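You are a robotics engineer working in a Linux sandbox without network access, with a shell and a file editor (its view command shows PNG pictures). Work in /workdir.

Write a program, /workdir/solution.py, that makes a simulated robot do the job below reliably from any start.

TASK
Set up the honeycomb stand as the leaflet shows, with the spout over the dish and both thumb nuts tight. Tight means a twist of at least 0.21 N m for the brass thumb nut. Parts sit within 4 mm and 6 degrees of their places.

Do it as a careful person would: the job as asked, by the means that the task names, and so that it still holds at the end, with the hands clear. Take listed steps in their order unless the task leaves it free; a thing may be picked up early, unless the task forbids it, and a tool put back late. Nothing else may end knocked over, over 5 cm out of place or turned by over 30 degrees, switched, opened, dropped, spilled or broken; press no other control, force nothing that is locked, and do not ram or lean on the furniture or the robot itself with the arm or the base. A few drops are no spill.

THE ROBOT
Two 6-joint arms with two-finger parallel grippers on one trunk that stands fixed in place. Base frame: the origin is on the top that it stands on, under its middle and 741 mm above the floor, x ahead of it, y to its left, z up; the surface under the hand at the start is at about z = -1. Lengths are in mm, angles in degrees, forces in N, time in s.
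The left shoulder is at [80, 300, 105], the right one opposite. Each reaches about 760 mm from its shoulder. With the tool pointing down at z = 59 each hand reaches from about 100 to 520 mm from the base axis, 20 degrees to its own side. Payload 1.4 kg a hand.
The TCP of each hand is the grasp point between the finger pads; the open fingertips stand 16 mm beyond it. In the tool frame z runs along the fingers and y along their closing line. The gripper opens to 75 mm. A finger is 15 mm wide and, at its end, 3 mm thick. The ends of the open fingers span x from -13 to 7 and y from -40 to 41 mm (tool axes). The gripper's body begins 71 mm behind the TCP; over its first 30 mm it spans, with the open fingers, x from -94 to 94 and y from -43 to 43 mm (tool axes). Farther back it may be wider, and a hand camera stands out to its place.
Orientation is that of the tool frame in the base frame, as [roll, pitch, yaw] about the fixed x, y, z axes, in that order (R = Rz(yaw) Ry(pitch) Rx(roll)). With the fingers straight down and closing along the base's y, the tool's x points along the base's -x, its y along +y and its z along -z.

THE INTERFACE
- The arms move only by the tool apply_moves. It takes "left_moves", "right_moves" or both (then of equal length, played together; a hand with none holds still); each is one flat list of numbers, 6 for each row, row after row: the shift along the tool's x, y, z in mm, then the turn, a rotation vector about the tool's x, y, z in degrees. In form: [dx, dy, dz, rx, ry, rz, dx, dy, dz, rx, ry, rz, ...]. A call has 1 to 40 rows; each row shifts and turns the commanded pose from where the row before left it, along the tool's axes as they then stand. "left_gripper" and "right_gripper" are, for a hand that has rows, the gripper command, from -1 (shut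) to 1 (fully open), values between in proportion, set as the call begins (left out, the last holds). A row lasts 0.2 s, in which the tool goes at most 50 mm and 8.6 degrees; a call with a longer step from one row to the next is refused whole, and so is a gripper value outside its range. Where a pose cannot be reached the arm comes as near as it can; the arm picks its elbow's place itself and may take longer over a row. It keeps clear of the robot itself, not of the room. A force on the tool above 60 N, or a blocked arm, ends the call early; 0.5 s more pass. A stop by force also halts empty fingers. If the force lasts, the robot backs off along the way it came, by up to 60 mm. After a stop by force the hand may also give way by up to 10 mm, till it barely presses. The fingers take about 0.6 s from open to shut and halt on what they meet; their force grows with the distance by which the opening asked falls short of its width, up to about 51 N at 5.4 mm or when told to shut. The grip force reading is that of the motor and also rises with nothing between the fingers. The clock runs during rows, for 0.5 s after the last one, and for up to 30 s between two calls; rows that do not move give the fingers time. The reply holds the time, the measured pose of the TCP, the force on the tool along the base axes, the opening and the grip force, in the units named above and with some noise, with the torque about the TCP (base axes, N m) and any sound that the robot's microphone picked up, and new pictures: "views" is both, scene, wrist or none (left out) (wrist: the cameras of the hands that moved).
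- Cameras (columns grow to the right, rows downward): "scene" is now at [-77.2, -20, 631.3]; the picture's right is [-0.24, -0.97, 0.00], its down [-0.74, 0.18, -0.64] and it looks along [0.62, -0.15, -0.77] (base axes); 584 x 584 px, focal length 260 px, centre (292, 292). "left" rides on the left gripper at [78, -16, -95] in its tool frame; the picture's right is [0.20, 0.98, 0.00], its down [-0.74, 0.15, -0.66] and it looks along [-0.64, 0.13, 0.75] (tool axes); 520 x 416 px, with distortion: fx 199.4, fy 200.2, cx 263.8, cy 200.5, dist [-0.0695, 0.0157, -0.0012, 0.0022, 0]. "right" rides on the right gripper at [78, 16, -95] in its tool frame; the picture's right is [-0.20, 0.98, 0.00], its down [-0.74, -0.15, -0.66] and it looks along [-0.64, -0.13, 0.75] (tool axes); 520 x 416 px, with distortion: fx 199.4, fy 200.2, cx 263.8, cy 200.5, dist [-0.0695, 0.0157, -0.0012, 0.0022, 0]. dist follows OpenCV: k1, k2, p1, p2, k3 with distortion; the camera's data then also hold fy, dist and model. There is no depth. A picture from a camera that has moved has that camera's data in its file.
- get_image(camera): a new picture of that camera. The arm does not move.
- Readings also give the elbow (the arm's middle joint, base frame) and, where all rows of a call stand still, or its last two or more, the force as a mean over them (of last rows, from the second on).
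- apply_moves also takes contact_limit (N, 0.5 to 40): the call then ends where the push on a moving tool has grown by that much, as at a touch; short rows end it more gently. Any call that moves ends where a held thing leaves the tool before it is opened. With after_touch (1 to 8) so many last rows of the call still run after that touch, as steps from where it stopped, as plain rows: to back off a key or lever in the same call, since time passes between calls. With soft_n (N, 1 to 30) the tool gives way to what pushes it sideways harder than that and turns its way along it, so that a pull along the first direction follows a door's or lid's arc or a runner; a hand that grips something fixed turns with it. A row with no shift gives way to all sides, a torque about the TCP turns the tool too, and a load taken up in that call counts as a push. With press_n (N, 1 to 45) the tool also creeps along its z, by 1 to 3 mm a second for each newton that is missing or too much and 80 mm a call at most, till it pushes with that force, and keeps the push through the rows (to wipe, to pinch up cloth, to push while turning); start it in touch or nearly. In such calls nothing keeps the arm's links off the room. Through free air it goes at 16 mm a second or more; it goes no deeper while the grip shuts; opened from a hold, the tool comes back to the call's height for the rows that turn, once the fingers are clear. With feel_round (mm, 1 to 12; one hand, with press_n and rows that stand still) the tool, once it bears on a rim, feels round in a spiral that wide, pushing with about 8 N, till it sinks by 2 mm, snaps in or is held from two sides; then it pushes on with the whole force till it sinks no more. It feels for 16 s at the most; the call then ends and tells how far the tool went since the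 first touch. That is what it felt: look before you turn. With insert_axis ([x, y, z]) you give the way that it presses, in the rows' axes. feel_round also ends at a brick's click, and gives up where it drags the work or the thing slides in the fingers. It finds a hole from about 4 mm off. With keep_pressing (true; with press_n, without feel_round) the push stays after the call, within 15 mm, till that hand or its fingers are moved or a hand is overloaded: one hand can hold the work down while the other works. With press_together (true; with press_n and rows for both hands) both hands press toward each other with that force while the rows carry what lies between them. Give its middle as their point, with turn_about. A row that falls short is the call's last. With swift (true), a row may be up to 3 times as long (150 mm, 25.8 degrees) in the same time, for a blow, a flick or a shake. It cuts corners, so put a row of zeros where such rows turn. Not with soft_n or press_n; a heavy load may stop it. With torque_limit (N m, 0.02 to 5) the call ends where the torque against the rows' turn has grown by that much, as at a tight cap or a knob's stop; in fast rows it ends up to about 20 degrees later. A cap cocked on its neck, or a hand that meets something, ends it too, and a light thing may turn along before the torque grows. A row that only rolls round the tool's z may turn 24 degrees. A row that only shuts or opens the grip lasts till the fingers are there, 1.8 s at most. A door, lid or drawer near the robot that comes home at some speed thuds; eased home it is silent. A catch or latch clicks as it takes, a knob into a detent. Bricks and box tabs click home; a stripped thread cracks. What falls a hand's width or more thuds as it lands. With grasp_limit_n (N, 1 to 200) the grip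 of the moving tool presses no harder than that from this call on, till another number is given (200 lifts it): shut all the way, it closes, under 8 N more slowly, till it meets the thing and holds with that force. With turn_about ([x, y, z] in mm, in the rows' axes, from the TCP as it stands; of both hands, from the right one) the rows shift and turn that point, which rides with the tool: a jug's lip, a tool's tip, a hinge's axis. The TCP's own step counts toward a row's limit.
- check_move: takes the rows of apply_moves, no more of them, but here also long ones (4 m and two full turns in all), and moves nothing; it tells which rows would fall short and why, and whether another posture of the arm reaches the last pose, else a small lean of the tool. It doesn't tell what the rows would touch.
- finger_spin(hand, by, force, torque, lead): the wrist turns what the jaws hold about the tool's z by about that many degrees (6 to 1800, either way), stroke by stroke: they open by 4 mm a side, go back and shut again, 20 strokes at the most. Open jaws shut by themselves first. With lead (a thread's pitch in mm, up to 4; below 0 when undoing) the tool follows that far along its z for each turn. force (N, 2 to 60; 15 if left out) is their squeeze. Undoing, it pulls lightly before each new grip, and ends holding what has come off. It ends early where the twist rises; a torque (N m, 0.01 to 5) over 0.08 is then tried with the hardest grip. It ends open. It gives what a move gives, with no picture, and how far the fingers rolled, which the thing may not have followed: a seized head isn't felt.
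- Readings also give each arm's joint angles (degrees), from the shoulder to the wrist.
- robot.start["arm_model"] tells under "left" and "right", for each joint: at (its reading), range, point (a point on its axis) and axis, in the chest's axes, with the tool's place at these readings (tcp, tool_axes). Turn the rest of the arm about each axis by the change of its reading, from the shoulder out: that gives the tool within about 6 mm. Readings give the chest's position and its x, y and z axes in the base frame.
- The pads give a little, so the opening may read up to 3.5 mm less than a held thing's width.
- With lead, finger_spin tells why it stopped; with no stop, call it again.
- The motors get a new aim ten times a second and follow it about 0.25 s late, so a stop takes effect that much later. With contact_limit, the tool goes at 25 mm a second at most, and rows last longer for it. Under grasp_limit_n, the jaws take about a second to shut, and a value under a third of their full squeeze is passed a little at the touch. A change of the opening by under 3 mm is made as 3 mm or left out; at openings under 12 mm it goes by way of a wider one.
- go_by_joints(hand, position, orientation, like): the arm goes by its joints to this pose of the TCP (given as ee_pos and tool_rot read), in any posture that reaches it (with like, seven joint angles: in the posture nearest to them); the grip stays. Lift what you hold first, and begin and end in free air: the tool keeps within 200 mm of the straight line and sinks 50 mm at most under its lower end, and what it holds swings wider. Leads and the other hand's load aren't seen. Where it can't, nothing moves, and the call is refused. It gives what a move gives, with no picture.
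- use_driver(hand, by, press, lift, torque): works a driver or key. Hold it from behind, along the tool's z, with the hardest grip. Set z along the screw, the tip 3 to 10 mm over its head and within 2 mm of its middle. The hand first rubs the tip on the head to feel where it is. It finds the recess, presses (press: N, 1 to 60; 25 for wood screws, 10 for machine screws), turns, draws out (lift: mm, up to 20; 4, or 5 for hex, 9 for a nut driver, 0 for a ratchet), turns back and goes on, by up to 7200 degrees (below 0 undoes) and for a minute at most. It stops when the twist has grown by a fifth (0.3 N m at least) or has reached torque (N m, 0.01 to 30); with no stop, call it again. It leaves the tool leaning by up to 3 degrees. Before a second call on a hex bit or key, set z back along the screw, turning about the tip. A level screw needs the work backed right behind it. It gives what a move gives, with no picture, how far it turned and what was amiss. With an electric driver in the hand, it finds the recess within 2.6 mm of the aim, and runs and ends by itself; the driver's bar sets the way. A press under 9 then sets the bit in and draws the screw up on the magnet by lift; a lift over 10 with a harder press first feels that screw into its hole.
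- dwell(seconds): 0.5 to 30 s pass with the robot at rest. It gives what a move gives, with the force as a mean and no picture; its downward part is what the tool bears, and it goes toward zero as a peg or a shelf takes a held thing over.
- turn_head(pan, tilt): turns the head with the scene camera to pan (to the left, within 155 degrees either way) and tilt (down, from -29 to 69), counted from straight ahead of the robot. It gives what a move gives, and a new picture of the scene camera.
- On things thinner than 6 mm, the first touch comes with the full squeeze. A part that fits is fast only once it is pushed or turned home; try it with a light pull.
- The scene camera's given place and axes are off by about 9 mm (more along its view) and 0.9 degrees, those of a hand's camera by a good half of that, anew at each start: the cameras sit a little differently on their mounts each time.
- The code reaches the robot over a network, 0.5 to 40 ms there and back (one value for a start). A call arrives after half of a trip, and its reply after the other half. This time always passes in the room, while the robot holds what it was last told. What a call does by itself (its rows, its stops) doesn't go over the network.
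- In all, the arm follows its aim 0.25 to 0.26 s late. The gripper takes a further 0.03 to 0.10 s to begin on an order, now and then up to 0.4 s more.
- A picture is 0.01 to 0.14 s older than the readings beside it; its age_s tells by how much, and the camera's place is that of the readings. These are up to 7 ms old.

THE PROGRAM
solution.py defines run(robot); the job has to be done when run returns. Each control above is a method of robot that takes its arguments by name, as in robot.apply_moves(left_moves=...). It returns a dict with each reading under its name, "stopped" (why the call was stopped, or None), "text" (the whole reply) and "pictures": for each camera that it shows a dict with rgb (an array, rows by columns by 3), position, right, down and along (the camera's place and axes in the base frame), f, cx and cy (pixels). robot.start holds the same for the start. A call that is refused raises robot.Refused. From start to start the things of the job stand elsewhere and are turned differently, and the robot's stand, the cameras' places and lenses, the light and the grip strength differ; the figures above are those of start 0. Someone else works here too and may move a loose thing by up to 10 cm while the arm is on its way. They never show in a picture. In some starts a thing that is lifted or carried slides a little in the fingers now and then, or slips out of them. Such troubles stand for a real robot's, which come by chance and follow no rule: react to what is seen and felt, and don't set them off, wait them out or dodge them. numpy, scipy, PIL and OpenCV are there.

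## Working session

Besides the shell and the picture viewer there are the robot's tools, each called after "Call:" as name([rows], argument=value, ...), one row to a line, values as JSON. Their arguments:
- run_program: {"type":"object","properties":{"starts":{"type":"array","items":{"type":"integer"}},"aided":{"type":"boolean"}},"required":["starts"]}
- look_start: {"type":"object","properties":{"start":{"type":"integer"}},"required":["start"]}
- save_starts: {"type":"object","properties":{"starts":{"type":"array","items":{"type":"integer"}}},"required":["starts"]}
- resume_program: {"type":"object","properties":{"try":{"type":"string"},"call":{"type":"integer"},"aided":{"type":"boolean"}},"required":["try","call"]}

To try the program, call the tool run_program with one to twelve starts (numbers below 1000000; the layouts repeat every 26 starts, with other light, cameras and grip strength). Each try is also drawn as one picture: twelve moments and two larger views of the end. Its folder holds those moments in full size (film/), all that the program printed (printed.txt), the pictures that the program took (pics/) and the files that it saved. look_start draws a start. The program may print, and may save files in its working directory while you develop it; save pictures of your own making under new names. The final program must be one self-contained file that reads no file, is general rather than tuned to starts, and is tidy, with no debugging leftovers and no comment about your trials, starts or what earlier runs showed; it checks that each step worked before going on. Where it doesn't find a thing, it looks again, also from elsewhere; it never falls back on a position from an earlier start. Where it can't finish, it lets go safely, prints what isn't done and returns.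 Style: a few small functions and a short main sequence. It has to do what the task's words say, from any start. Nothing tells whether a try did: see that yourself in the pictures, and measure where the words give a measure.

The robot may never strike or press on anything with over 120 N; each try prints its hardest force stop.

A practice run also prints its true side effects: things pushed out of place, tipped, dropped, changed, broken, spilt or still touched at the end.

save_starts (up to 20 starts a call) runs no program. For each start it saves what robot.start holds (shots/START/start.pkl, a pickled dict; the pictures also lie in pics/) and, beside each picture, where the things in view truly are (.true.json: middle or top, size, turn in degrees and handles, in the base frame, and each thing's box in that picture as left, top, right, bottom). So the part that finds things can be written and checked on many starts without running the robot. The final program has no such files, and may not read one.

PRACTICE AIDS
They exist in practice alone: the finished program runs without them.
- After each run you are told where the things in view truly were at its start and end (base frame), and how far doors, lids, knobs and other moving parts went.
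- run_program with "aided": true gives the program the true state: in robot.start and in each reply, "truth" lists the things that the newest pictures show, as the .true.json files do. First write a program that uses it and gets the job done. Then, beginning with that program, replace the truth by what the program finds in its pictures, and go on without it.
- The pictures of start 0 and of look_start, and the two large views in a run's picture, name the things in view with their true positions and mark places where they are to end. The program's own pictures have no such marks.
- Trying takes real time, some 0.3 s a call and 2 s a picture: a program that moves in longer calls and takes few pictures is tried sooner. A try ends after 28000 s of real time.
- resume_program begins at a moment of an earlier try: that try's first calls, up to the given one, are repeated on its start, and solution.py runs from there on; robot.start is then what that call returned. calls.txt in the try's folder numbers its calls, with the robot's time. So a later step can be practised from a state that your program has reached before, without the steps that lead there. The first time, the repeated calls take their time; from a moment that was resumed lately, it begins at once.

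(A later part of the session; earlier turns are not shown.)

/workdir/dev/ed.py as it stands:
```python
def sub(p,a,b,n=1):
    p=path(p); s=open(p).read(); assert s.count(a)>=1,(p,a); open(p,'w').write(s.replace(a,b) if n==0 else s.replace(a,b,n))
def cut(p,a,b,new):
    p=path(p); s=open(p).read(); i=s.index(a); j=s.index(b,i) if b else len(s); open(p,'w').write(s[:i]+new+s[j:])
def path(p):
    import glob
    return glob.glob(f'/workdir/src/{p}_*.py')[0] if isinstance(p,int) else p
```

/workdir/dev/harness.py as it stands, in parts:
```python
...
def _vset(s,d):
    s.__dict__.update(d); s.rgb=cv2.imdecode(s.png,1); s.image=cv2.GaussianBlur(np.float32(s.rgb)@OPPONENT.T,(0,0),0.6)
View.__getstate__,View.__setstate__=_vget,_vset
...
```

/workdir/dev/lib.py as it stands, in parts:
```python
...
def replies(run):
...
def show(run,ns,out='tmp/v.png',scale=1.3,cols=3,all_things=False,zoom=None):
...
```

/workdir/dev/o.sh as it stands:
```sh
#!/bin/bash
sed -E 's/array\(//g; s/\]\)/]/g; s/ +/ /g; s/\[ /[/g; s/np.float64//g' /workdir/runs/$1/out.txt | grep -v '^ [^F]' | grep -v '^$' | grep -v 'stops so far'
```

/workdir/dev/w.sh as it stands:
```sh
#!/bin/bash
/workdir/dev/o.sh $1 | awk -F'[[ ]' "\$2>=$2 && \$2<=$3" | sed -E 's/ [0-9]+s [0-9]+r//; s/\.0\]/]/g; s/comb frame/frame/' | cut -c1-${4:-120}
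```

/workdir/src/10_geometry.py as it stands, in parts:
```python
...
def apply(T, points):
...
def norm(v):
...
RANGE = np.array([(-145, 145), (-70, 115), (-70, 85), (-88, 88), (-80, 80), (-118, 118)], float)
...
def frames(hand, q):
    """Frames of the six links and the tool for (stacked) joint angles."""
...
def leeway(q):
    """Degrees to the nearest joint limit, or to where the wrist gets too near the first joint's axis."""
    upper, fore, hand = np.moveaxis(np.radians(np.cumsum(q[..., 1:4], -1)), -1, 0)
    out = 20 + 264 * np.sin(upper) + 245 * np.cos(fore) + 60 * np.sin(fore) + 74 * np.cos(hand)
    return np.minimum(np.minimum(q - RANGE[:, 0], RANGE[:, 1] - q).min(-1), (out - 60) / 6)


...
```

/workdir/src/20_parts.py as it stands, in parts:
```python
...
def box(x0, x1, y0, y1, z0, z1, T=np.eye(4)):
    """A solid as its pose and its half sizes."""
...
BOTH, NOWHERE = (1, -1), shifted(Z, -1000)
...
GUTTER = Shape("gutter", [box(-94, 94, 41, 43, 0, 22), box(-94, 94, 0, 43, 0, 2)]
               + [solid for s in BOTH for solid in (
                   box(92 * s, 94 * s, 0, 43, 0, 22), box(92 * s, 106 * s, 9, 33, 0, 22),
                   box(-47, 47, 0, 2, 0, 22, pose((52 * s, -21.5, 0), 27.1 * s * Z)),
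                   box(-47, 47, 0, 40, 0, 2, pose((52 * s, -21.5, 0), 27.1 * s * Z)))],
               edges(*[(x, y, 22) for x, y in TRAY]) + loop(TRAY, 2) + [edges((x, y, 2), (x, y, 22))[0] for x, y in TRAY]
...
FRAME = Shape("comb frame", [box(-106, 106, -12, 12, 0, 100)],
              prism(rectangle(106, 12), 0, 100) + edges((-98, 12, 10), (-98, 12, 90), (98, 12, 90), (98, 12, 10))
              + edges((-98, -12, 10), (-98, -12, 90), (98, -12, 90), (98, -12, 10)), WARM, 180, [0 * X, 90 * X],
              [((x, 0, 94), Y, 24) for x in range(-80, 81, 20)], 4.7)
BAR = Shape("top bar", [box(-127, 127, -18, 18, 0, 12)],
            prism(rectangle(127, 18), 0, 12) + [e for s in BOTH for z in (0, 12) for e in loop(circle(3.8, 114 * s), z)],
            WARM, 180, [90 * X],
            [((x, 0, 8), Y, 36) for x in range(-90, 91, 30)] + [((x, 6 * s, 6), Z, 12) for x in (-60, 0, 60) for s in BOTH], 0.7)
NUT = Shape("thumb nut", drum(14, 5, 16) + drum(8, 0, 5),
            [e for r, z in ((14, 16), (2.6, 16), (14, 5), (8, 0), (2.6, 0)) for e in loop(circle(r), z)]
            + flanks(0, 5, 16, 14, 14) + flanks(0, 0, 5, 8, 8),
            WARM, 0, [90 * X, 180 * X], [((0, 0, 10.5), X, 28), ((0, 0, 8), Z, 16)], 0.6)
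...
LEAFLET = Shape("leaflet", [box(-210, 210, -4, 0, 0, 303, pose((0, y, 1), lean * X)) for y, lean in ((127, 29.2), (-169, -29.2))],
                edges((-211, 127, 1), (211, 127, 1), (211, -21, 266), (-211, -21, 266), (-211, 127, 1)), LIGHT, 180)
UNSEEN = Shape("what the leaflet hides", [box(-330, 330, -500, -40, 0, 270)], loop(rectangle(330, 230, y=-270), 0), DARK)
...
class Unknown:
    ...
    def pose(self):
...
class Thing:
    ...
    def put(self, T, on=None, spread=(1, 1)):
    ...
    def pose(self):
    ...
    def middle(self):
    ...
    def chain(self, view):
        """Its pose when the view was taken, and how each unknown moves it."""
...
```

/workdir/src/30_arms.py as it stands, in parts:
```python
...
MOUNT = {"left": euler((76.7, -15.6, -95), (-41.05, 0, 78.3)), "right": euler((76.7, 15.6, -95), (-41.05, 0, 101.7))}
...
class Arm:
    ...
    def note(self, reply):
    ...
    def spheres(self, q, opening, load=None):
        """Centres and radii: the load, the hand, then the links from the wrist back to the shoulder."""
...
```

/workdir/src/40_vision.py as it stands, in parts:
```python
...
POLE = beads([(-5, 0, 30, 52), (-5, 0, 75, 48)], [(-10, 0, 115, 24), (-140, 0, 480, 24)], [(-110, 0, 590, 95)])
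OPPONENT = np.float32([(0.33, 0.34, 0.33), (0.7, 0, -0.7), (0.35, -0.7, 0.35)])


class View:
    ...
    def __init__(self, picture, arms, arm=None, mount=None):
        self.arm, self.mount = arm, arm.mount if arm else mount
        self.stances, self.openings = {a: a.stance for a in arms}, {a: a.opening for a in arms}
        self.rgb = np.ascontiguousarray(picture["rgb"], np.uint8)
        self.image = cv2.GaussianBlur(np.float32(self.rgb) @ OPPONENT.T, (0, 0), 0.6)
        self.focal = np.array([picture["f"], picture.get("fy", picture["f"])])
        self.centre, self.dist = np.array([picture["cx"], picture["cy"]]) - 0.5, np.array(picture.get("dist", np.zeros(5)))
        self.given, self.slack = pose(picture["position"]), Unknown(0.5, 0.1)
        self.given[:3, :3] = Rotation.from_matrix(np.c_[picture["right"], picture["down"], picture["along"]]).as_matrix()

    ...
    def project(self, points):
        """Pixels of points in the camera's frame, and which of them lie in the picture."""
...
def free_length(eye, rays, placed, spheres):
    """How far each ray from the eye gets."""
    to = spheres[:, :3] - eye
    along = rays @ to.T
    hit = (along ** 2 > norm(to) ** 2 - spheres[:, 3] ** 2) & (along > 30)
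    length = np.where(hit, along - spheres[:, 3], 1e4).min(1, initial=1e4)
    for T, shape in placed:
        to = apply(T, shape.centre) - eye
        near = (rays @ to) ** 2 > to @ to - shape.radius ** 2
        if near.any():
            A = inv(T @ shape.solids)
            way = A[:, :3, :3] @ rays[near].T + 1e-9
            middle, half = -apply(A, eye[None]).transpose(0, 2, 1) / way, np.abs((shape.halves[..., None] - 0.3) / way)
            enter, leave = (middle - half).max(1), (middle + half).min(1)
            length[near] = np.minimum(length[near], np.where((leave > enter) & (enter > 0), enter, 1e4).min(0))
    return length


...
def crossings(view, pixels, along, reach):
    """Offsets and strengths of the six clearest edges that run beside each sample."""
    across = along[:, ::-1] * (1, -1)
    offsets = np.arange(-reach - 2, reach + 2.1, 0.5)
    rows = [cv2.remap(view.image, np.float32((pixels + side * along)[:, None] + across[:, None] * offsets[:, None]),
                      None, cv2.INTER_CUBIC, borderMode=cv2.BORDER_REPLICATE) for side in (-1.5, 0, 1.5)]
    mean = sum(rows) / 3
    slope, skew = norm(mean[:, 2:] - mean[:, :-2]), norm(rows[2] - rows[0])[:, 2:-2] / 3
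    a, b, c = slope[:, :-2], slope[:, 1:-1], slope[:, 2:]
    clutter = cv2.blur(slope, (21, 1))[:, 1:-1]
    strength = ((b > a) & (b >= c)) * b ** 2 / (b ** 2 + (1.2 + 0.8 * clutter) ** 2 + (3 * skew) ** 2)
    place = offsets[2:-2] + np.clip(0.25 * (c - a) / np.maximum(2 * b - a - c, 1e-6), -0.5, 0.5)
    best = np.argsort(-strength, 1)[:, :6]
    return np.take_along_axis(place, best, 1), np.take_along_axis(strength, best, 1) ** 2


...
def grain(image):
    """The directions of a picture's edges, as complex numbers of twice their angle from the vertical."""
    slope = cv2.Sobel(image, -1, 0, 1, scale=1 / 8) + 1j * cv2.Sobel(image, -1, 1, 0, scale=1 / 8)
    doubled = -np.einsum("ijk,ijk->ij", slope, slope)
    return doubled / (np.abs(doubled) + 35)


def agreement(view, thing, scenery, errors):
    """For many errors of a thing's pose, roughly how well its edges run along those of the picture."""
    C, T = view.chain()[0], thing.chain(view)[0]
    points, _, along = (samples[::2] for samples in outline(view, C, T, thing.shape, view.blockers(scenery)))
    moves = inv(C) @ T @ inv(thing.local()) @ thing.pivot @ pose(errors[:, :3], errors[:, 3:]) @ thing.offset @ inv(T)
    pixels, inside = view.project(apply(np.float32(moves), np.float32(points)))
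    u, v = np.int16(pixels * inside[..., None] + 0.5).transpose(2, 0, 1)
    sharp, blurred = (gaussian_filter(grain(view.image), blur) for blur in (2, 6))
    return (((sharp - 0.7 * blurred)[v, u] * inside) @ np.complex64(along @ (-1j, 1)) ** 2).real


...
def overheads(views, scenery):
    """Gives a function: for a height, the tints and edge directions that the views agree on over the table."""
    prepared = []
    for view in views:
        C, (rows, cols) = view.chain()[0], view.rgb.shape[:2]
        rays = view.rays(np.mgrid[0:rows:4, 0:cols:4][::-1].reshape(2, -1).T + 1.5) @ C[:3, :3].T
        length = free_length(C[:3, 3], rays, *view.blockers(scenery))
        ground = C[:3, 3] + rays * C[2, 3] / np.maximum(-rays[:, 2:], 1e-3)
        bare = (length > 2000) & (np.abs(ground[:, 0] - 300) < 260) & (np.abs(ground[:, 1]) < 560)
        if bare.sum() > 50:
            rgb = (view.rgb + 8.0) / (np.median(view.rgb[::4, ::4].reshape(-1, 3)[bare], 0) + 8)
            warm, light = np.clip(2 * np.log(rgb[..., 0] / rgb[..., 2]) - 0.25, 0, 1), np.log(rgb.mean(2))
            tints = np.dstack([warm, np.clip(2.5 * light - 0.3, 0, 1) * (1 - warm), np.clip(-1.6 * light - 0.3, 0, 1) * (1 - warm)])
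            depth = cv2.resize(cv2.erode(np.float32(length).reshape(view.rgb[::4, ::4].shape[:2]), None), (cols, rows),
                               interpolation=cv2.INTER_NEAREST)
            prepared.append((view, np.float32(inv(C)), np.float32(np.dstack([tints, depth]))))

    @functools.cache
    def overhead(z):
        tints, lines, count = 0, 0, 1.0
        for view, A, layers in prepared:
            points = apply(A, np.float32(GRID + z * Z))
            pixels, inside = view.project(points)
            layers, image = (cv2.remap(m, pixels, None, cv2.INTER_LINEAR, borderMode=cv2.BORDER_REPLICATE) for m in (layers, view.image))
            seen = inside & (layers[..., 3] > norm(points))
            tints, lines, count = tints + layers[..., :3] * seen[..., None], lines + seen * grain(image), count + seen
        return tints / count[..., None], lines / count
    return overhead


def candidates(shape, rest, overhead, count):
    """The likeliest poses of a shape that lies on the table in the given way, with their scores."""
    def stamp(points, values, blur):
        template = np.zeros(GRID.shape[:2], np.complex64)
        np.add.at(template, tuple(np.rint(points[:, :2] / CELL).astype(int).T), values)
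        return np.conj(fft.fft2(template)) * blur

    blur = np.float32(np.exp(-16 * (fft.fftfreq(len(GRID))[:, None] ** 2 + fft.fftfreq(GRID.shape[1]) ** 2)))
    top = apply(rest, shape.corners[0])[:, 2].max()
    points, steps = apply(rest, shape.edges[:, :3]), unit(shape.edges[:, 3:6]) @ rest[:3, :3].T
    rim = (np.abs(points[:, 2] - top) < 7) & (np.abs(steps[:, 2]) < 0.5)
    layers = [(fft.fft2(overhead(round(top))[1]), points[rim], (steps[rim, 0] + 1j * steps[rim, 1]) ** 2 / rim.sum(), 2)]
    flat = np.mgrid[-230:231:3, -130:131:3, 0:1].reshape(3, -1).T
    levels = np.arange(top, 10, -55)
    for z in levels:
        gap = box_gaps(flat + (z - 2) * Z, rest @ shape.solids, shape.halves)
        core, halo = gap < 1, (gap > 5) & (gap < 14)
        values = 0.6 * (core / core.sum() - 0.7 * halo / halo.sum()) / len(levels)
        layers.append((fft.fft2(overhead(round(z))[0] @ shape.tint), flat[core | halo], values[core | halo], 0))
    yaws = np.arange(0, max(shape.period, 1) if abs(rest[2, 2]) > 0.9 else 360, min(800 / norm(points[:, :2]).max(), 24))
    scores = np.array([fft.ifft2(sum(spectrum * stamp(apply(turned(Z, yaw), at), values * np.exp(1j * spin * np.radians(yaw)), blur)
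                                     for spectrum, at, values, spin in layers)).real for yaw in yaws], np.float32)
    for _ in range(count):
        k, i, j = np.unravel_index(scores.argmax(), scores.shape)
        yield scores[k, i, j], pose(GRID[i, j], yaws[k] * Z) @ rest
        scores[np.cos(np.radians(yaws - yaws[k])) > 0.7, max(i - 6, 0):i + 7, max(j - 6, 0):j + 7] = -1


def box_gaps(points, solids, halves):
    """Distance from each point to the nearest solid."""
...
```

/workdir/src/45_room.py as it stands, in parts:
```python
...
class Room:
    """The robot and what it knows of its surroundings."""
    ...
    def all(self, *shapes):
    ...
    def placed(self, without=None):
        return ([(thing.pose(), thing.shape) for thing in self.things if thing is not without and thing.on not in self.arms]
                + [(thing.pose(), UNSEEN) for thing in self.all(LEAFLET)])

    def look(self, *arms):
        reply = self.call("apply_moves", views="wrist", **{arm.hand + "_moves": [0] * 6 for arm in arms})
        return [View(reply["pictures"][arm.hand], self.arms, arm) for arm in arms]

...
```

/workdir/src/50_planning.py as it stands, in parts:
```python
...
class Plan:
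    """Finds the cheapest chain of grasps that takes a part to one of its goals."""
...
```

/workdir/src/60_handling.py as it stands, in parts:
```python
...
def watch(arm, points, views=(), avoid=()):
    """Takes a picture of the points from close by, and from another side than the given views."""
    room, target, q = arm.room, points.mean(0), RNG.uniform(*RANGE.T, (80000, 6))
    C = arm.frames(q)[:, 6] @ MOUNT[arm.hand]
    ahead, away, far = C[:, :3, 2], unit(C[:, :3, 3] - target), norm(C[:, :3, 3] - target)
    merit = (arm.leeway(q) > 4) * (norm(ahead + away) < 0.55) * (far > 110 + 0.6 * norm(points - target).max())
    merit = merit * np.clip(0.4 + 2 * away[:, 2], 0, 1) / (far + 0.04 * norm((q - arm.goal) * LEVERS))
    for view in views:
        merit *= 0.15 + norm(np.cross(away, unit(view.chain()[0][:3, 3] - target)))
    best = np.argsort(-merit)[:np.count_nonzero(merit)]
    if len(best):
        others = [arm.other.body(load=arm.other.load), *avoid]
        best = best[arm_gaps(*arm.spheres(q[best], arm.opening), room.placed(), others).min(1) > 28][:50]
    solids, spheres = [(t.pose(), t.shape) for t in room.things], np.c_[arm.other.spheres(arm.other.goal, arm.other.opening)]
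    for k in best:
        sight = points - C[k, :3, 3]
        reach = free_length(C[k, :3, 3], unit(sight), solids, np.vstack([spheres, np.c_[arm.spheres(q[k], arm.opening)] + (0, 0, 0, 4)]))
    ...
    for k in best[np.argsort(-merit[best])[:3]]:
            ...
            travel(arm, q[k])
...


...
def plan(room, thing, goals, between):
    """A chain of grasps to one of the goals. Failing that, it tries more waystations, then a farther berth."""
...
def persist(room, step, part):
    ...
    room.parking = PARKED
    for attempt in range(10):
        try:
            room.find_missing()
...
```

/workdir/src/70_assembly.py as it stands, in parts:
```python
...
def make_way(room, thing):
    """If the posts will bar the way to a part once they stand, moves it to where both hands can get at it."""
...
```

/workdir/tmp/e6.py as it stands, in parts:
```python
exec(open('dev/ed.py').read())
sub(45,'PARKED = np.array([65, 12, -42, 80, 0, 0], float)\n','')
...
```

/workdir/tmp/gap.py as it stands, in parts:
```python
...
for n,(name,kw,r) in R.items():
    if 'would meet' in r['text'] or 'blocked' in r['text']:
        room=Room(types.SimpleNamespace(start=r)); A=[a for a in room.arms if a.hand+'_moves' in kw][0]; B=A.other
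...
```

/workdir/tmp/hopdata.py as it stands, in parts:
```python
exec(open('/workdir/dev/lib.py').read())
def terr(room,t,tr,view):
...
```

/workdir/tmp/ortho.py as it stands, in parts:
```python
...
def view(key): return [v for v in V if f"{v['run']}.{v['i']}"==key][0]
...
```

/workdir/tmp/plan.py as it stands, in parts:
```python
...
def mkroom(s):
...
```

```bash
cd /workdir && cat > tmp/gap2.py <<'E'
exec(open('/workdir/dev/lib.py').read())
ev=[];ok=[]
for d in sorted(glob.glob('runs/02[3-9]*/replies.pkl')):
    run=d.split('/')[1]; R=replies(run); room=None
    for n,(name,kw,r) in R.items():
        room=room or Room(types.SimpleNamespace(start=r))
        for a in room.arms: a.note(r)
        A=[a for a in room.arms if a.hand+'_moves' in kw]
        if not A: continue
        A=A[0]; c,ra=A.spheres(A.read,A.opening); c,ra=c[:83],ra[:83]
        g=[min((box_gaps(c,*map(lambda v:np.array([v]),box(20,100,196*s,404*s,0,h)))-ra).min() for s in BOTH) for h in (12,45,75,110)]
        pole=(cdist(c,POLE[:,:3])-ra[:,None]-POLE[:,3]).min()
        if 'would meet' in r['text']: print(run,n,np.round(g),'pole',round(pole),A.read.round(),r['text'].split('(row')[1][3:50])
        else: ok.append(g)
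ok=np.array(ok); print(np.sort(ok,0)[[0,1,2,5,10,20,40,80]].round().T)
E
python3 tmp/gap2.py
```

```text
023_start4 61 [58. 48. 42. 42.] pole 3 [-67.   4.  44.  54. -26. -57.]  the arm would meet the robot's body; short by 
023_start4 72 [58. 48. 43. 43.] pole 3 [-67.   4.  44.  54. -26. -57.]  the arm would meet the robot's body; short by 
023_start4 83 [59. 49. 43. 43.] pole 3 [-68.   4.  43.  55. -26. -57.]  the arm would meet the robot's body; short by 
023_start4 94 [59. 49. 43. 43.] pole 3 [-67.   4.  43.  55. -26. -56.]  the arm would meet the robot's body; short by 
023_start4 105 [60. 50. 44. 44.] pole 4 [-67.   5.  43.  55. -25. -56.]  the arm would meet the robot's body; short by 
023_start4 116 [58. 48. 42. 42.] pole 3 [-68.   4.  44.  54. -26. -57.]  the arm would meet the robot's body; short by 
023_start4 127 [60. 50. 43. 43.] pole 3 [-68.   4.  43.  55. -26. -56.]  the arm would meet the robot's body; short by 
024_start13 199 [51. 24. 14.  7.] pole 49 [-89.  28.  -7.  48.  23. -56.] : the arm would meet the robot's body; short by
025_start11 319 [14. 10.  9.  1.] pole 99 [-77.  29.   7.  18. -26.  27.]  the arm would meet the robot's body; short by 
025_start14 76 [298. 268. 241. 211.] pole 55 [ 96. -14.   6.  42. -42. 101.] : the arm would meet the other arm; short by 4.
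025_start24 193 [21.  2.  2.  2.] pole 250 [-27. -41.  65.  62.  51. -88.] : the arm would meet the robot's body; short by
025_start24 197 [22. -2. -2. -2.] pole 245 [-30. -40.  64.  66.  51. -92.]  the arm would meet the robot's body; short by 
025_start24 315 [26. -3. -7. -7.] pole 89 [ 84. -44.  68.  37. -30.  44.]  the arm would meet the robot's body; short by 
025_start24 710 [ 12.  -6. -10. -13.] pole 73 [-83.  -9.  52.  60.  13.  46.]  the arm would meet the robot's body; short by 
027_start23 62 [ 8. -6. -7. -7.] pole 354 [-90.   4.  45.  64.  17.  39.]  the arm would meet the robot's body; short by 
027_start76 288 [26. -4. -8. -8.] pole 89 [ 83. -44.  68.  37. -30.  44.]  the arm would meet the robot's body; short by 
028_start102 393 [29. -1. -7. -7.] pole 90 [ 84. -45.  68.  38. -30.  44.]  the arm would meet the robot's body; short by 
028_start102 800 [ 29.   8.  -7. -13.] pole 50 [ 86.  34.  -8.  36. -24.  38.]  the arm would meet the robot's body; short by 
028_start99 353 [51. 18. -4. -7.] pole 31 [-89.  26.  -1.  31.  24. -36.] : the arm would meet the robot's body; short by
028_start99 358 [ 48.  15.  -3. -10.] pole 45 [-87.  30.  -9.  38.  21. -37.] : the arm would meet the robot's body; short by
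028_start99 363 [ 40.   8.  -6. -12.] pole 76 [ 98. -32.  50.  77. -32. 111.] : the arm would meet the robot's body; short by
[[  1.   2.   4.   8.  10.  15.  19.  29.]
 [ -6.  -6.  -6.  -4.  -1.   2.   7.  13.]
 [-12. -12. -12. -10.  -8.  -6.  -3.   2.]
 [-19. -19. -19. -16. -13. -13. -11.  -7.]]
```

```bash
cd /workdir && cat > tmp/gap3.py <<'E'
exec(open('/workdir/dev/lib.py').read())
ev=[];ok=[]
for d in sorted(glob.glob('runs/02[4-9]*/replies.pkl')):
    run=d.split('/')[1]; R=replies(run); room=None; last=0
    for n,(name,kw,r) in R.items():
        room=room or Room(types.SimpleNamespace(start=r))
        for a in room.arms: a.note(r)
        A=[a for a in room.arms if a.hand+'_moves' in kw]
        if not A: continue
        A=A[0]; c,ra=A.spheres(A.read,A.opening); c,ra=c[:86],ra[:86]; c[:,1]=abs(c[:,1])
        if "robot's body" in r['text']: ev.append(c); last=n
        elif norm(c-(60,300,50)).min()<200 and n>last+3: ok.append(c)
ev,ok=np.array(ev),np.array(ok); out=[]
for cx in range(20,120,10):
  for cy in range(200,340,20):
    for cz in range(-40,160,20):
        e=(norm(ev-(cx,cy,cz))-ra).min(1); o=(norm(ok-(cx,cy,cz))-ra).min(1)
        out.append(((o<np.percentile(e,85)).sum(),cx,cy,cz,np.sort(e).round()))
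for o in sorted(out,key=lambda o:o[0])[:8]: print(o)
print(len(ok))
E
python3 tmp/gap3.py
```

```text
(np.int64(121), 20, 300, 20, array([ 91.,  91.,  93., 109., 109., 123., 124., 125., 125., 125., 127., 131., 147.]))
(np.int64(122), 40, 300, 0, array([100., 101., 102., 103., 104., 116., 116., 118., 122., 123., 125., 127., 146.]))
(np.int64(124), 30, 300, 20, array([ 92.,  92.,  94., 101., 101., 117., 118., 118., 119., 121., 121., 127., 143.]))
(np.int64(128), 20, 300, 0, array([ 99.,  99., 100., 114., 115., 128., 130., 131., 132., 133., 135., 136., 154.]))
(np.int64(128), 30, 300, 0, array([100., 101., 102., 107., 108., 122., 123., 125., 126., 129., 129., 131., 150.]))
(np.int64(131), 40, 280, -20, array([ 98.,  99.,  99., 109., 113., 114., 121., 122., 123., 123., 123., 136., 140.]))
(np.int64(131), 40, 300, 20, array([ 94.,  94.,  95.,  95.,  96., 112., 112., 112., 113., 115., 118., 123., 139.]))
(np.int64(132), 40, 300, -20, array([109., 110., 113., 114., 114., 121., 121., 126., 130., 133., 134., 137., 155.]))
2238
```

```bash
cd /workdir && python3 - <<'E'
exec(open('dev/lib.py').read())
show('028_start102',['588_1','636_1'],cols=4,zoom=(lambda r,t:t[0].middle(),80,4))
E
```

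```text
(no output)
```

View /workdir/tmp/v.png

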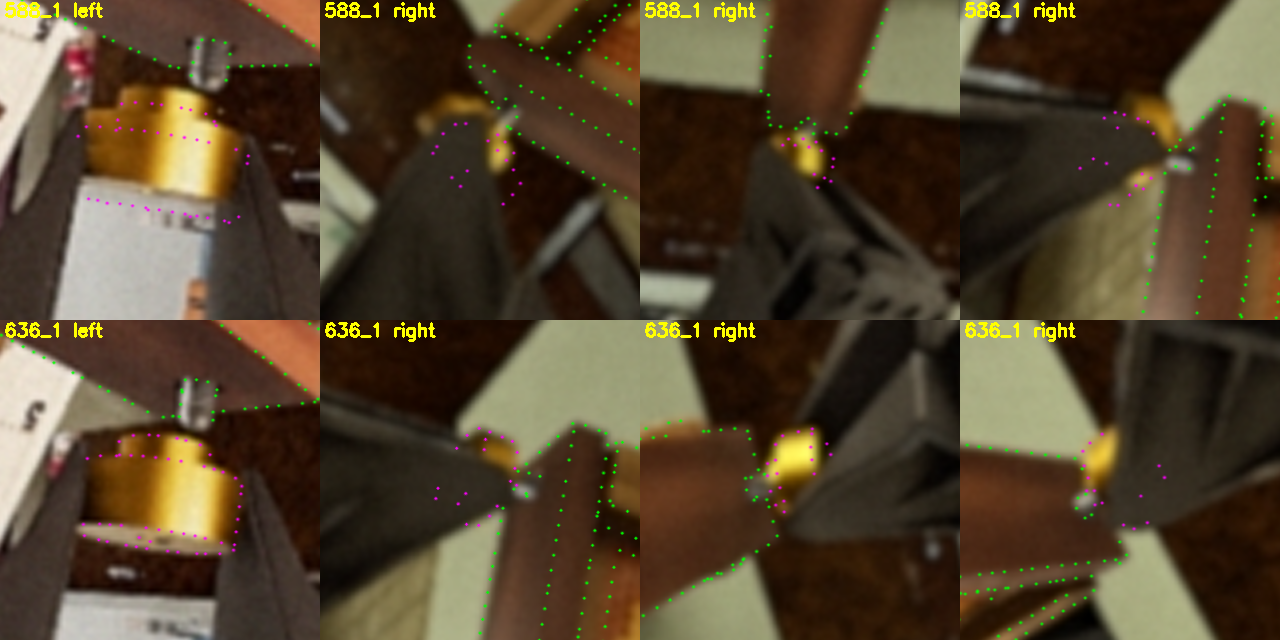

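```bash
cd /workdir && python3 - <<'E'
exec(open('dev/ed.py').read())
sub(10,'''    """Degrees to the nearest joint limit, or to where the wrist gets too near the first joint's axis."""''','''    """Degrees to the nearest joint limit, or less where the arm is nearly straight or the wrist near the first joint's axis."""''')
sub(10,'''    return np.minimum(np.minimum(q - RANGE[:, 0], RANGE[:, 1] - q).min(-1), (out - 60) / 6)
''','''    return np.min([np.minimum(q - RANGE[:, 0], RANGE[:, 1] - q).min(-1), (out - 60) / 6, (q[..., 2] + 76) ** 2 / 130], 0)
''')
sub(60,'range(10):\n        try:','range(14):\n        try:')
sub(60,"C = arm.frames(q)[:, 6] @ MOUNT[arm.hand]","C = np.vstack([arm.frames(part)[:, 6] @ MOUNT[arm.hand] for part in np.split(q, 20)])")
sub(40,"self.image = cv2.GaussianBlur(np.float32(self.rgb) @ OPPONENT.T, (0, 0), 0.6)","self.image = np.int16(cv2.GaussianBlur(np.float32(self.rgb) @ OPPONENT.T, (0, 0), 0.6) / SHADE)")
sub(40,"(0.35, -0.7, 0.35)])\n","(0.35, -0.7, 0.35)])\nSHADE = np.float32(1 / 64)  # the unit in which smoothed pictures are kept\n")
sub(40,"borderMode=cv2.BORDER_REPLICATE) for side in (-1.5, 0, 1.5)]","borderMode=cv2.BORDER_REPLICATE) * SHADE for side in (-1.5, 0, 1.5)]")
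sub(40,"slope = cv2.Sobel(image, -1, 0, 1, scale=1 / 8) + 1j * cv2.Sobel(image, -1, 1, 0, scale=1 / 8)","slope = (cv2.Sobel(image, cv2.CV_32F, 0, 1) + 1j * cv2.Sobel(image, cv2.CV_32F, 1, 0)) * (SHADE / 8)")
sub(40,'''    along = rays @ to.T
    hit = (along ** 2 > norm(to) ** 2 - spheres[:, 3] ** 2) & (along > 30)
    length = np.where(hit, along - spheres[:, 3], 1e4).min(1, initial=1e4)
''','''    along = np.float32(rays) @ np.float32(to.T)
    hit = along > np.sqrt(np.maximum(norm(to) ** 2 - spheres[:, 3] ** 2, 900))
    length = (along - np.float32(spheres[:, 3])).min(1, where=hit, initial=1e4)
''')
sub(40,'''    pixels, inside = view.project(apply(np.float32(moves), np.float32(points)))
    u, v = np.int16(pixels * inside[..., None] + 0.5).transpose(2, 0, 1)
    sharp, blurred = (gaussian_filter(grain(view.image), blur) for blur in (2, 6))
    return (((sharp - 0.7 * blurred)[v, u] * inside) @ np.complex64(along @ (-1j, 1)) ** 2).real
''','''    lines, scores = gaussian_filter(grain(view.image), 2) - 0.7 * gaussian_filter(grain(view.image), 6), []
    for part in np.array_split(np.float32(moves), 15):
        pixels, inside = view.project(apply(part, np.float32(points)))
        u, v = np.int16(pixels * inside[..., None] + 0.5).transpose(2, 0, 1)
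        scores.append((lines[v, u] * inside) @ np.complex64(along @ (-1j, 1)) ** 2)
    return np.concatenate(scores).real
''')
sub(40,"np.float32(np.dstack([tints, depth]))))","cv2.convertScaleAbs(np.dstack([255 * tints, depth / 6]))))")
sub(40,'''            seen = inside & (layers[..., 3] > norm(points))
            tints, lines, count = tints + layers[..., :3] * seen[..., None], lines + seen * grain(image), count + seen
        return tints / count[..., None], lines / count''','''            seen = np.float32(inside & (layers[..., 3] > norm(points) / 6))
            tints, lines, count = tints + layers[..., :3] * seen[..., None], lines + seen * grain(image), count + seen
        return tints / count[..., None] / 255, lines / count''')
sub(40,"in layers)).real for yaw in yaws], np.float32)","in layers)).real.astype(np.float16) for yaw in yaws])")
E
time python3 tmp/mem.py
```

```text
import 89
loaded 188 25
landmarks 268 224
overheads 277 269
search 277 222
overheads 281 237
search 281 245
overheads 282 230
search 282 242
fit 297 222
fit 313 279
313 222
[('leaflet', 2, 0), ('base', 3, 0), ('comb frame', 18, 1), ('comb holder', 63, 1), ('post holder', 6, 1), ('top bar', 5, -2), ('gutter', 838, -105), ('dish', 695, 0), ('thumb nut', 0, 0), ('thumb nut', 5, 0), ('post', 5, 1), ('post', 6, 1)]
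hop 313 231
plan 313 259
watch 313 259
real	0m56.407s
user	0m55.979s
sys	0m0.404s
```

```bash
cd /workdir && sed -i 's|s.image=cv2.GaussianBlur(np.float32(s.rgb)@OPPONENT.T,(0,0),0.6)|s.image=np.int16(cv2.GaussianBlur(np.float32(s.rgb)@OPPONENT.T,(0,0),0.6)/SHADE)|' dev/harness.py && (time python3 tmp/mem.py) > tmp/m.txt 2>&1 &
cd /workdir; cat tmp/plan.py | tail -22; timeout 560 python3 tmp/plan.py 24 21 12 1 9 2 | cut -c1-330; cat tmp/m.txt
```

```text
def mkroom(s):
    room=Room(types.SimpleNamespace(start=layouts.start(s))); room.things+=true_things(layouts.things(s)); return room
if __name__=='__main__':
  for s in map(int,sys.argv[1:]):
    room=mkroom(s); out=[]
    for place in leaflet(room):
        sh=place.shape; free=[t for t in room.all(sh) if t not in room.stand()]
        if not free: continue
        t=min(free,key=lambda t:norm(t.middle()-place.middle())); t0=time.time(); goals=place.goals()
        P=Plan(room,t,list(goals),waystations(room,t))
        try:
            ch=P.chain(); g=ch[-1][0]; d=goals[g][1]
            out.append(f"{sh.name[-4:]} "+''.join(({'air':'^','table':'_','start':''}[st.kind])+a.hand[0].upper() for st,a,G,w in ch[:-1])+f" c{P.total:.0f}"+(f" x{ch[-1][2][0,3]:.0f}" if sh in(FRAME,) else '')+(f" DROP{d}" if d else ''))
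        except Trouble:
            try: plan(room,t,list(goals),waystations(room,t)); out.append('far')
            except Trouble: out.append(f"{sh.name[-4:]} FAIL")
            room.parking=PARKED
        t.put(place.T,place.on)
        if sh is NUT:
            try: a,l,f,e=longest_stroke(room,t); out[-1]+=f' {a.hand[0]}{f-e:.0f}'
            except Trouble: out[-1]+=' NOSTROKE'
    print(s,' | '.join(out),flush=True)
24 dish FAIL | post FAIL | post FAIL | tter FAIL | rame FAIL |  bar FAIL |  nut FAIL NOSTROKE |  nut FAIL NOSTROKE
21 dish FAIL | post FAIL | post L c2 | tter FAIL | rame FAIL |  bar R^L^R c15 |  nut FAIL NOSTROKE |  nut FAIL l102
12 post FAIL | post FAIL | tter FAIL | rame FAIL |  bar FAIL |  nut FAIL NOSTROKE |  nut FAIL NOSTROKE
1 dish FAIL | post FAIL | post FAIL | tter FAIL | rame FAIL |  bar FAIL |  nut FAIL NOSTROKE |  nut FAIL NOSTROKE
9 dish FAIL | post FAIL | post FAIL | tter FAIL | rame FAIL |  bar FAIL |  nut FAIL NOSTROKE |  nut FAIL NOSTROKE
2 dish FAIL | post FAIL | post FAIL | tter FAIL | rame FAIL |  bar FAIL |  nut FAIL NOSTROKE |  nut FAIL NOSTROKE
import 89
loaded 158 25
landmarks 235 165
overheads 242 196
search 242 178
overheads 245 201
search 245 221
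overheads 248 209
search 248 216
fit 257 188
fit 271 188
fit 291 188
291 188
[('leaflet', 2, 0), ('base', 1, 0), ('comb frame', 0, 1), ('comb holder', 0, 0), ('post holder', 1, 0), ('top bar', 0, 0), ('gutter', 1, 0), ('dish', 0, 0), ('thumb nut', 1, 0), ('thumb nut', 0, 0), ('post', 1, 0), ('post', 0, 0)]
hop 291 200
plan 291 225
watch 291 189

real	0m57.575s
user	0m56.172s
sys	0m0.730s
```

```bash
cd /workdir && python3 - <<'E'
exec(open('dev/ed.py').read())
cut(45,"        return ([(thing.pose(), thing.shape) for","    def look(self",'''        """What the arms must keep out of."""
        behind = [(max(t.pose() @ LEAFLET.ways, key=lambda T: norm(apply(T, UNSEEN.centre))), UNSEEN) for t in self.all(LEAFLET)]
        return behind + [(t.pose(), t.shape) for t in self.things if t is not without and t.on not in self.arms]

''')
E
sed -n 30,45p src/45_room.py
(timeout 570 python3 tmp/plan.py 0 1 2 3 4 5 6 7 8 9 10 11 12 > tmp/p1.txt 2>&1 &); timeout 570 python3 tmp/plan.py 24 21 13 14 15 16 17 18 19 20 22 23 25 > tmp/p2.txt; sleep 5; cat tmp/p1.txt tmp/p2.txt
```

```text
    def stand(self):
        """The base and the parts that are on it."""
        return self.all(BASE) + [thing for thing in self.things if isinstance(thing.on, Thing)]

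    def placed(self, without=None):
        """What the arms must keep out of."""
        behind = [(max(t.pose() @ LEAFLET.ways, key=lambda T: norm(apply(T, UNSEEN.centre))), UNSEEN) for t in self.all(LEAFLET)]
        return behind + [(t.pose(), t.shape) for t in self.things if t is not without and t.on not in self.arms]

    def look(self, *arms):
        reply = self.call("apply_moves", views="wrist", **{arm.hand + "_moves": [0] * 6 for arm in arms})
        return [View(reply["pictures"][arm.hand], self.arms, arm) for arm in arms]

    def glance(self, pan, tilt):
        reply = self.call("turn_head", pan=pan, tilt=tilt)
        return [View(reply["pictures"]["scene"], self.arms, mount=self.head)]
0 dish R c0 | post R c0 | post R c0 | tter R^L c9 | rame L_R c10 x20 |  bar R c3 |  nut R c3 r125 |  nut L c1 l125
1 dish R c0 | post R c2 | post L c1 | tter R c6 | rame L c18 x-40 DROP20 |  bar R^L c7 |  nut R c2 r125 |  nut R c1 r122
2 dish R c0 | post L c1 | far | tter R^L c11 | rame L c2 x20 |  bar L c3 |  nut L c1 l118 |  nut R c1 r125
3 dish R c0 | post L^R^L c12 | post R c0 | tter R c3 | rame R^L c23 x-40 DROP20 |  bar R c4 |  nut R c1 l125 |  nut R c1 r112
4 dish L c0 | post L^R c9 | post L c0 | tter R^L c13 | rame L c2 x0 |  bar L c3 |  nut L c1 l122 |  nut R c8 r122
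5 dish R c0 | post L c1 | post L c2 | tter R c3 | rame R c5 x0 |  bar R c3 |  nut R c4 l120
6 dish L c0 | post L^R c11 | post L c0 | tter R_L c12 | rame L^R c27 x-60 DROP10 |  bar L^R c7 |  nut L c1 l125 |  nut L c2 l122
7 dish R c0 | post R c0 | post L^R^L c11 | tter R c3 | rame L_R c11 x20 |  bar R c3 |  nut L c2 l125 |  nut R c1 r125
8 dish R c0 | post L c0 | post L c0 | tter R c3 | rame L^R c17 x29 DROP10 |  bar R c3 |  nut L c1 r125 |  nut R c2 l120
9 dish L c0 | post R c0 | post L c0 | tter R^L c9 | rame R c50 x89 DROP10 |  bar R^L c6 |  nut R c1 r125 |  nut L c1 l125
10 dish R c0 | post R^L c12 | post L^R c9 | tter R_R c10 | rame L_L c16 x-9 |  bar R^L c7 |  nut R c1 r125 |  nut L c1 l122
11 dish R c0 | post L c0 | post L^R c6 | tter R c9 | rame L_R c14 x20 |  bar R c3 |  nut L c2 r125 |  nut R c2 l125
12 post L^R^L c11 | post R c0 | tter R c6 | rame L c2 x-20 |  bar R c3 |  nut R c1 r110 |  nut R c1 l125
24 dish L c0 | post L c1 | post L c0 | tter R_L c11 | rame FAIL |  bar R c4 |  nut L c8 l90 |  nut R c1 l125
21 dish R c0 | post R^L^R c11 | post L c2 | tter R c3 | rame R c9 x29 |  bar R c3 |  nut L c2 r112 |  nut R_L c8 l125
13 dish R c0 | post R^L c10 | post L c0 | tter R_L c15 | rame L_R c12 x-20 |  bar R c3 |  nut L c2 l85 |  nut R c1 l125
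14 dish L c0 | post L^R c10 | post L^R^L c11 | tter R_L c9 | rame L c2 x20 |  bar L c3 |  nut L c1 r125 |  nut L c2 l118
15 dish R c0 | post L c1 | post L^R^L c11 | tter R c3 | rame L^R c15 x20 DROP10 |  bar R c3 |  nut R c2 l110 |  nut R c1 l125
16 dish L c0 | post L c0 | post L^R^L c11 | tter R_L c9 | rame L^R c29 x-60 DROP20 |  bar L c6 |  nut L c1 l125 |  nut L c1 r120
17 dish R c0 | post L c0 | post L c2 | tter R_L c9 | rame L c6 x0 |  bar R c5 |  nut R c1 r112 |  nut R c1 r125
18 dish L c0 | post L c0 | post L c0 | tter R_L c9 | rame L c2 x0 |  bar R_L c9 |  nut L c1 l120 |  nut R c2 r125
19 dish L c0 | post L c1 | post L c0 | tter R c8 | rame L c8 x0 |  bar R c3 |  nut L c1 l105 |  nut L c1 r125
20 dish R c0 | post L c0 | post R c1 | tter R c6 | rame L_R c14 x-20 DROP10 |  bar L^R c8 |  nut L c1 l125 |  nut R c1 r125
22 dish R c0 | post L c0 | post L^R^L c11 | tter R c6 | rame L_R c14 x-20 |  bar R c4 |  nut L c6 l125 |  nut L c1 r125
23 dish R c0 | post R c0 | post L c1 | tter R_L^R c17 | rame L_R c15 x20 |  bar R c3 |  nut R c2 l120 |  nut L c2 l125
25 dish L c0 | post L c6 | post L c2 | tter R_L c9 | rame L c3 x20 |  bar R^L c7 |  nut R c1 r125 |  nut L c1 l122
```

```bash
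cd /workdir && cat > tmp/mw.py <<'E'
__name__='x'; exec(open('tmp/plan.py').read())
def put_down(t,T): print('  moved',t.shape.name,T[:3,3].round()); t.put(T)
def bring(room,t,goals):
    P=Plan(room,t,goals,[]); ch=P.chain(); print('  cost',P.total); return ch[-1][0]
for s in map(int,sys.argv[1:]):
    room=mkroom(s); print(s)
    for t in room.all(GUTTER,FRAME,BAR,NUT): make_way(room,t)
E
python3 tmp/mw.py 24 9 22 1 3 6 16; dev/w.sh 028_start105 55 800 150 | grep -E 'notin|IN|wiggle|checkpoint|took|insp'; echo;  dev/w.sh 028_start111 55 800 150 | grep -E 'notin|IN|wiggle|checkpoint|took|insp'
```

```text
24
  cost 5.219919334697816
  moved comb frame [203. 116.   0.]
9
22
1
3
6
16
[55] checkpoint dish
[66] took right 56.2 [0.4 0.5 27.2]
[80] IN [-0.3 -0.2 1] [-0.7 -42.1 45]y-44t1 
[84] insp 2 1.1 [-0.4 -0.5 1.1 0.6 0.5 1.2] [-0.7 -42.1 45]y-44t0
[84] checkpoint post
[101] took right 45.7 [-0.0 0.2 118.7]
[118] IN [0.2 -0.1 2.7] [110.9 28.4 114]y-180t0 
[122] insp 2 0.9 [0.2 0.3 2.3 0.1 -0.2 0.2] [109.9 28.5 114]y-180t0
[122] checkpoint post
[139] took left 20.5 [1.2 -13.4 129.5]
[154] IN [-0.0 -1.9 1.1] [-109.9 28.7 114]y-1t0 [109.9 28.5 114]y-180t0 
[158] insp 2 1.1 [-0.2 -0.4 0.9 -0.5 -0.1 0.2] [-109.9 28.7 114]y-1t0 [109.9 28.5 114]y-180t0
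[158] checkpoint gutter
[170] took right 2.2 [64.2 -12.6 23.8]
[199] IN [-2.3 0.2 1.4] [-0.3 8.1 86]y-1t1 
[203] insp 2 1.2 [-2.4 0.6 -0.8 3.2 0.3 0.9] [-1.3 8.1 85]y0t4
[203] checkpoint frame
[214] took left 23.8 [38.3 0.3 87.2]
[239] IN [1.5 -0.8 31] [0.4 27.1 178]y0t1 drop35
[243] insp 2 1.0 [2.1 -0.1 0.9 -0.4 -0.4 -0.8] [-1.5 28.2 147]y0t0
[243] checkpoint top bar
[255] took right 35.3 [29.5 -0.0 18.1]
[270] took left 35.3 [-84.5 0.8 10.1]
[285] wiggle True [0.3 1.2 14.6] [-1.5 28.2 222]y179t2
[288] wiggle False [0.8 1.4 11.7] [-1.5 29.2 219]y179t3
[288] notin [0.8 1.4 11.7] [-1.5 29.2 219]y179t3 
[297] wiggle True [-1.0 0.2 15] [-0.7 26.2 223]y179t1
[300] wiggle False [0.1 0.4 14.1] [-0.7 26.2 222]y179t2
[300] notin [0.1 0.4 14.1] [-0.7 26.2 222]y179t2 
[307] wiggle False [-0.2 -3.5 17.6] [-0.9 24.2 224]y179t1
[307] notin [-0.2 -3.5 17.6] [-0.9 24.2 224]y179t1 
[324] wiggle True [1.0 1.7 17.7] [1.5 29.0 224]y-180t0
[326] wiggle True [1.3 2.5 18.8] [0.7 31.1 225]y-180t1
[327] notin [3.2 3.5 22.1] [2.8 31.9 227]y-180t2 
[334] wiggle False [-1.0 -1.4 16.7] [-2.7 26.3 223]y179t1
[334] notin [-1.0 -1.4 16.7] [-2.7 26.3 223]y179t1 
[345] wiggle True [2.8 -2.2 19.9] [2.1 23.9 224]y179t1
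[347] wiggle True [2.7 -1.0 21.5] [2.2 24.9 225]y179t1
[348] notin [4.5 0.6 24.9] [4.3 25.7 228]y179t2 
[364] wiggle True [-3.2 2.6 3.5] [-1.5 29.2 208]y-180t1
[366] IN [-0.4 1.4 0.6] [-0.4 30.1 207]y-180t1 
[370] insp 2 1.0 [-0.2 1.5 -0.2 -0.8 0.3 0.3] [-0.5 29.2 205]y-180t0
[370] checkpoint thumb nut
[382] took right 25.6 [0.1 5.4 17.9]
[384] PRINT thumb nut: stopped in row 7 (right hand): the held thing left the tool; the commanded pose is now the measured one
[436] checkpoint thumb nut
[447] took right 25.2 [0.1 -4.7 19.2]
[462] IN [-2.5 2.5 1.4] [-116.7 31.3 226]y143t1 
[575] insp 2 1.5 [-1.2 0.8 -0.3 0.8 -0.2 -1.1] [-114.0 28.0 219]y158t0
[575] checkpoint thumb nut
[585] took right 26.3 [0.1 5.1 16.6]
[599] IN [-0.6 -1.1 0.8] [113.0 29.3 225]y132t1 
[711] insp 2 1.0 [0.0 -0.4 -0.2 -0.2 0.0 0.2] [-113.9 29.0 219]y158t0 [113.9 28.2 219]y146t0
[713] FINAL dish [-0.7 -42.1 45]y-44t0 | post [-109.9 28.7 114]y0t0 [109.9 28.5 114]y179t0 | tter [-0.3 8.1 86]y0t0 | rame [0.4 28.1 147]y0t0 | bar [-

[55] checkpoint dish
[66] took right 57.3 [-1.5 1.3 31.2]
[80] wiggle True [0.8 -0.1 1.5] [0.2 -40.2 45]y144t0
[82] IN [-1.2 -0.5 2.1] [-0.8 -40.3 45]y145t1 
[86] insp 2 1.2 [-0.8 0.5 1.5 -0.5 0.0 0] [-0.8 -40.3 44]y144t0
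[86] checkpoint post
[102] took right 21.4 [-1.4 11.6 174.8]
[119] wiggle True [0.4 -1.1 17.1] [109.5 29.6 129]y-179t0
[122] wiggle True [0.3 -0.7 9.2] [108.4 30.5 120]y-179t1
[124] IN [0.2 -0.6 6.1] [110.4 30.7 118]y-179t0 
[128] insp 2 1.2 [0.2 -0.1 1.5 0.5 -0.0 -0.1] [109.5 29.6 114]y-179t0
[128] checkpoint post
[143] took left 21.4 [-1.8 10.3 87.5]
[157] took right 21.6 [0.4 13.6 130]
[176] wiggle False [-5.0 1.1 18] [-113.7 29.3 132]y1t1 [109.5 29.6 114]y-179t0
[176] notin [-5.0 1.1 18] [-113.7 29.3 132]y1t1 [109.5 29.6 114]y-179t0 
[184] wiggle False [-5.1 3.3 17.3] [-116.4 26.0 132]y0t2 [109.5 29.6 114]y-179t0
[184] notin [-5.1 3.3 17.3] [-116.4 26.0 132]y0t2 [109.5 29.6 114]y-179t0 
[191] wiggle False [-0.3 1.7 17.1] [-113.2 24.3 132]y0t2 [109.5 29.6 114]y-179t0
[191] notin [-0.3 1.7 17.1] [-113.2 24.3 132]y0t2 [109.5 29.6 114]y-179t0 
[208] wiggle False [-1.5 2.9 17.8] [-111.0 32.6 132]y0t1 [109.5 29.6 114]y-179t0
[208] notin [-1.5 2.9 17.8] [-111.0 32.6 132]y0t1 [109.5 29.6 114]y-179t0 
[219] wiggle False [-2.7 2.3 19] [-111.5 27.5 132]y-1t1 [109.5 29.6 114]y-179t0
[219] notin [-2.7 2.3 19] [-111.5 27.5 132]y-1t1 [109.5 29.6 114]y-179t0 
[229] IN [-0.4 1.1 3.2] [-109.6 28.7 114]y0t1 [109.5 29.6 114]y-179t0 
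[233] insp 2 1.1 [-0.5 0.6 1.7 0.1 0.1 0.2] [-110.6 28.6 114]y0t0 [109.5 29.6 114]y-179t0
[233] checkpoint gutter
[244] took right 2.3 [-10.1 -41.2 23.7]
[272] wiggle True [3.8 -2.7 13.9] [4.3 6.5 99]y1t1
[275] IN [-0.9 0.8 1.4] [0.1 9.1 88]y1t1 
[279] insp 2 0.9 [2.3 -2.0 0.4 -0.1 -0.1 0] [0.2 8.1 86]y1t0
[279] checkpoint frame
[291] took left 23.9 [1.2 1.1 96.2]
[315] took right 23.7 [16.7 0.9 93.3]
[342] IN [4.4 -0.2 2] [-1.0 29.1 148]y-180t1 
[346] insp 2 0.9 [1.1 -0.1 0.4 -0.9 -1.1 -0.7] [-1.1 30.0 147]y-180t0
[346] checkpoint top bar
[358] took right 35.1 [-6.7 -0.2 18.4]
[373] IN [-0.7 -1.2 2.8] [-1.0 29.1 207]y-179t1 
[377] insp 2 1.0 [0.0 -1.3 0.8 -0.5 0.3 0.4] [-1.0 29.1 205]y-180t0
[377] checkpoint thumb nut
[388] took left 26.5 [-0.3 -5.3 18.1]
[405] IN [-0.2 -1.8 1.3] [113.3 32.0 225]y139t1 
[516] insp 2 1.3 [1.0 0.5 0.9 -0.1 0.2 -0.1] [113.5 30.0 219]y154t0
[516] checkpoint thumb nut
[526] took right 27.1 [-0.2 1.9 20.4]
[550] took left 26.2 [-0.5 -4.5 17.8]
[565] IN [0.2 2.0 1.3] [113.3 32.0 219]y154t1 [-113.9 31.3 225]y-76t1 
[676] insp 2 0.8 [0.3 -0.3 -0.2 -1.4 -0.4 -0.1] [113.5 30.0 219]y154t0 [-113.6 28.3 219]y-62t0
[678] FINAL dish [-0.8 -40.3 44]y144t0 | post [-110.6 28.6 114]y0t0 [109.5 29.6 114]y-180t0 | tter [0.2 8.1 86]y0t0 | rame [0.1 28.2 147]y-180t0 | bar
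```

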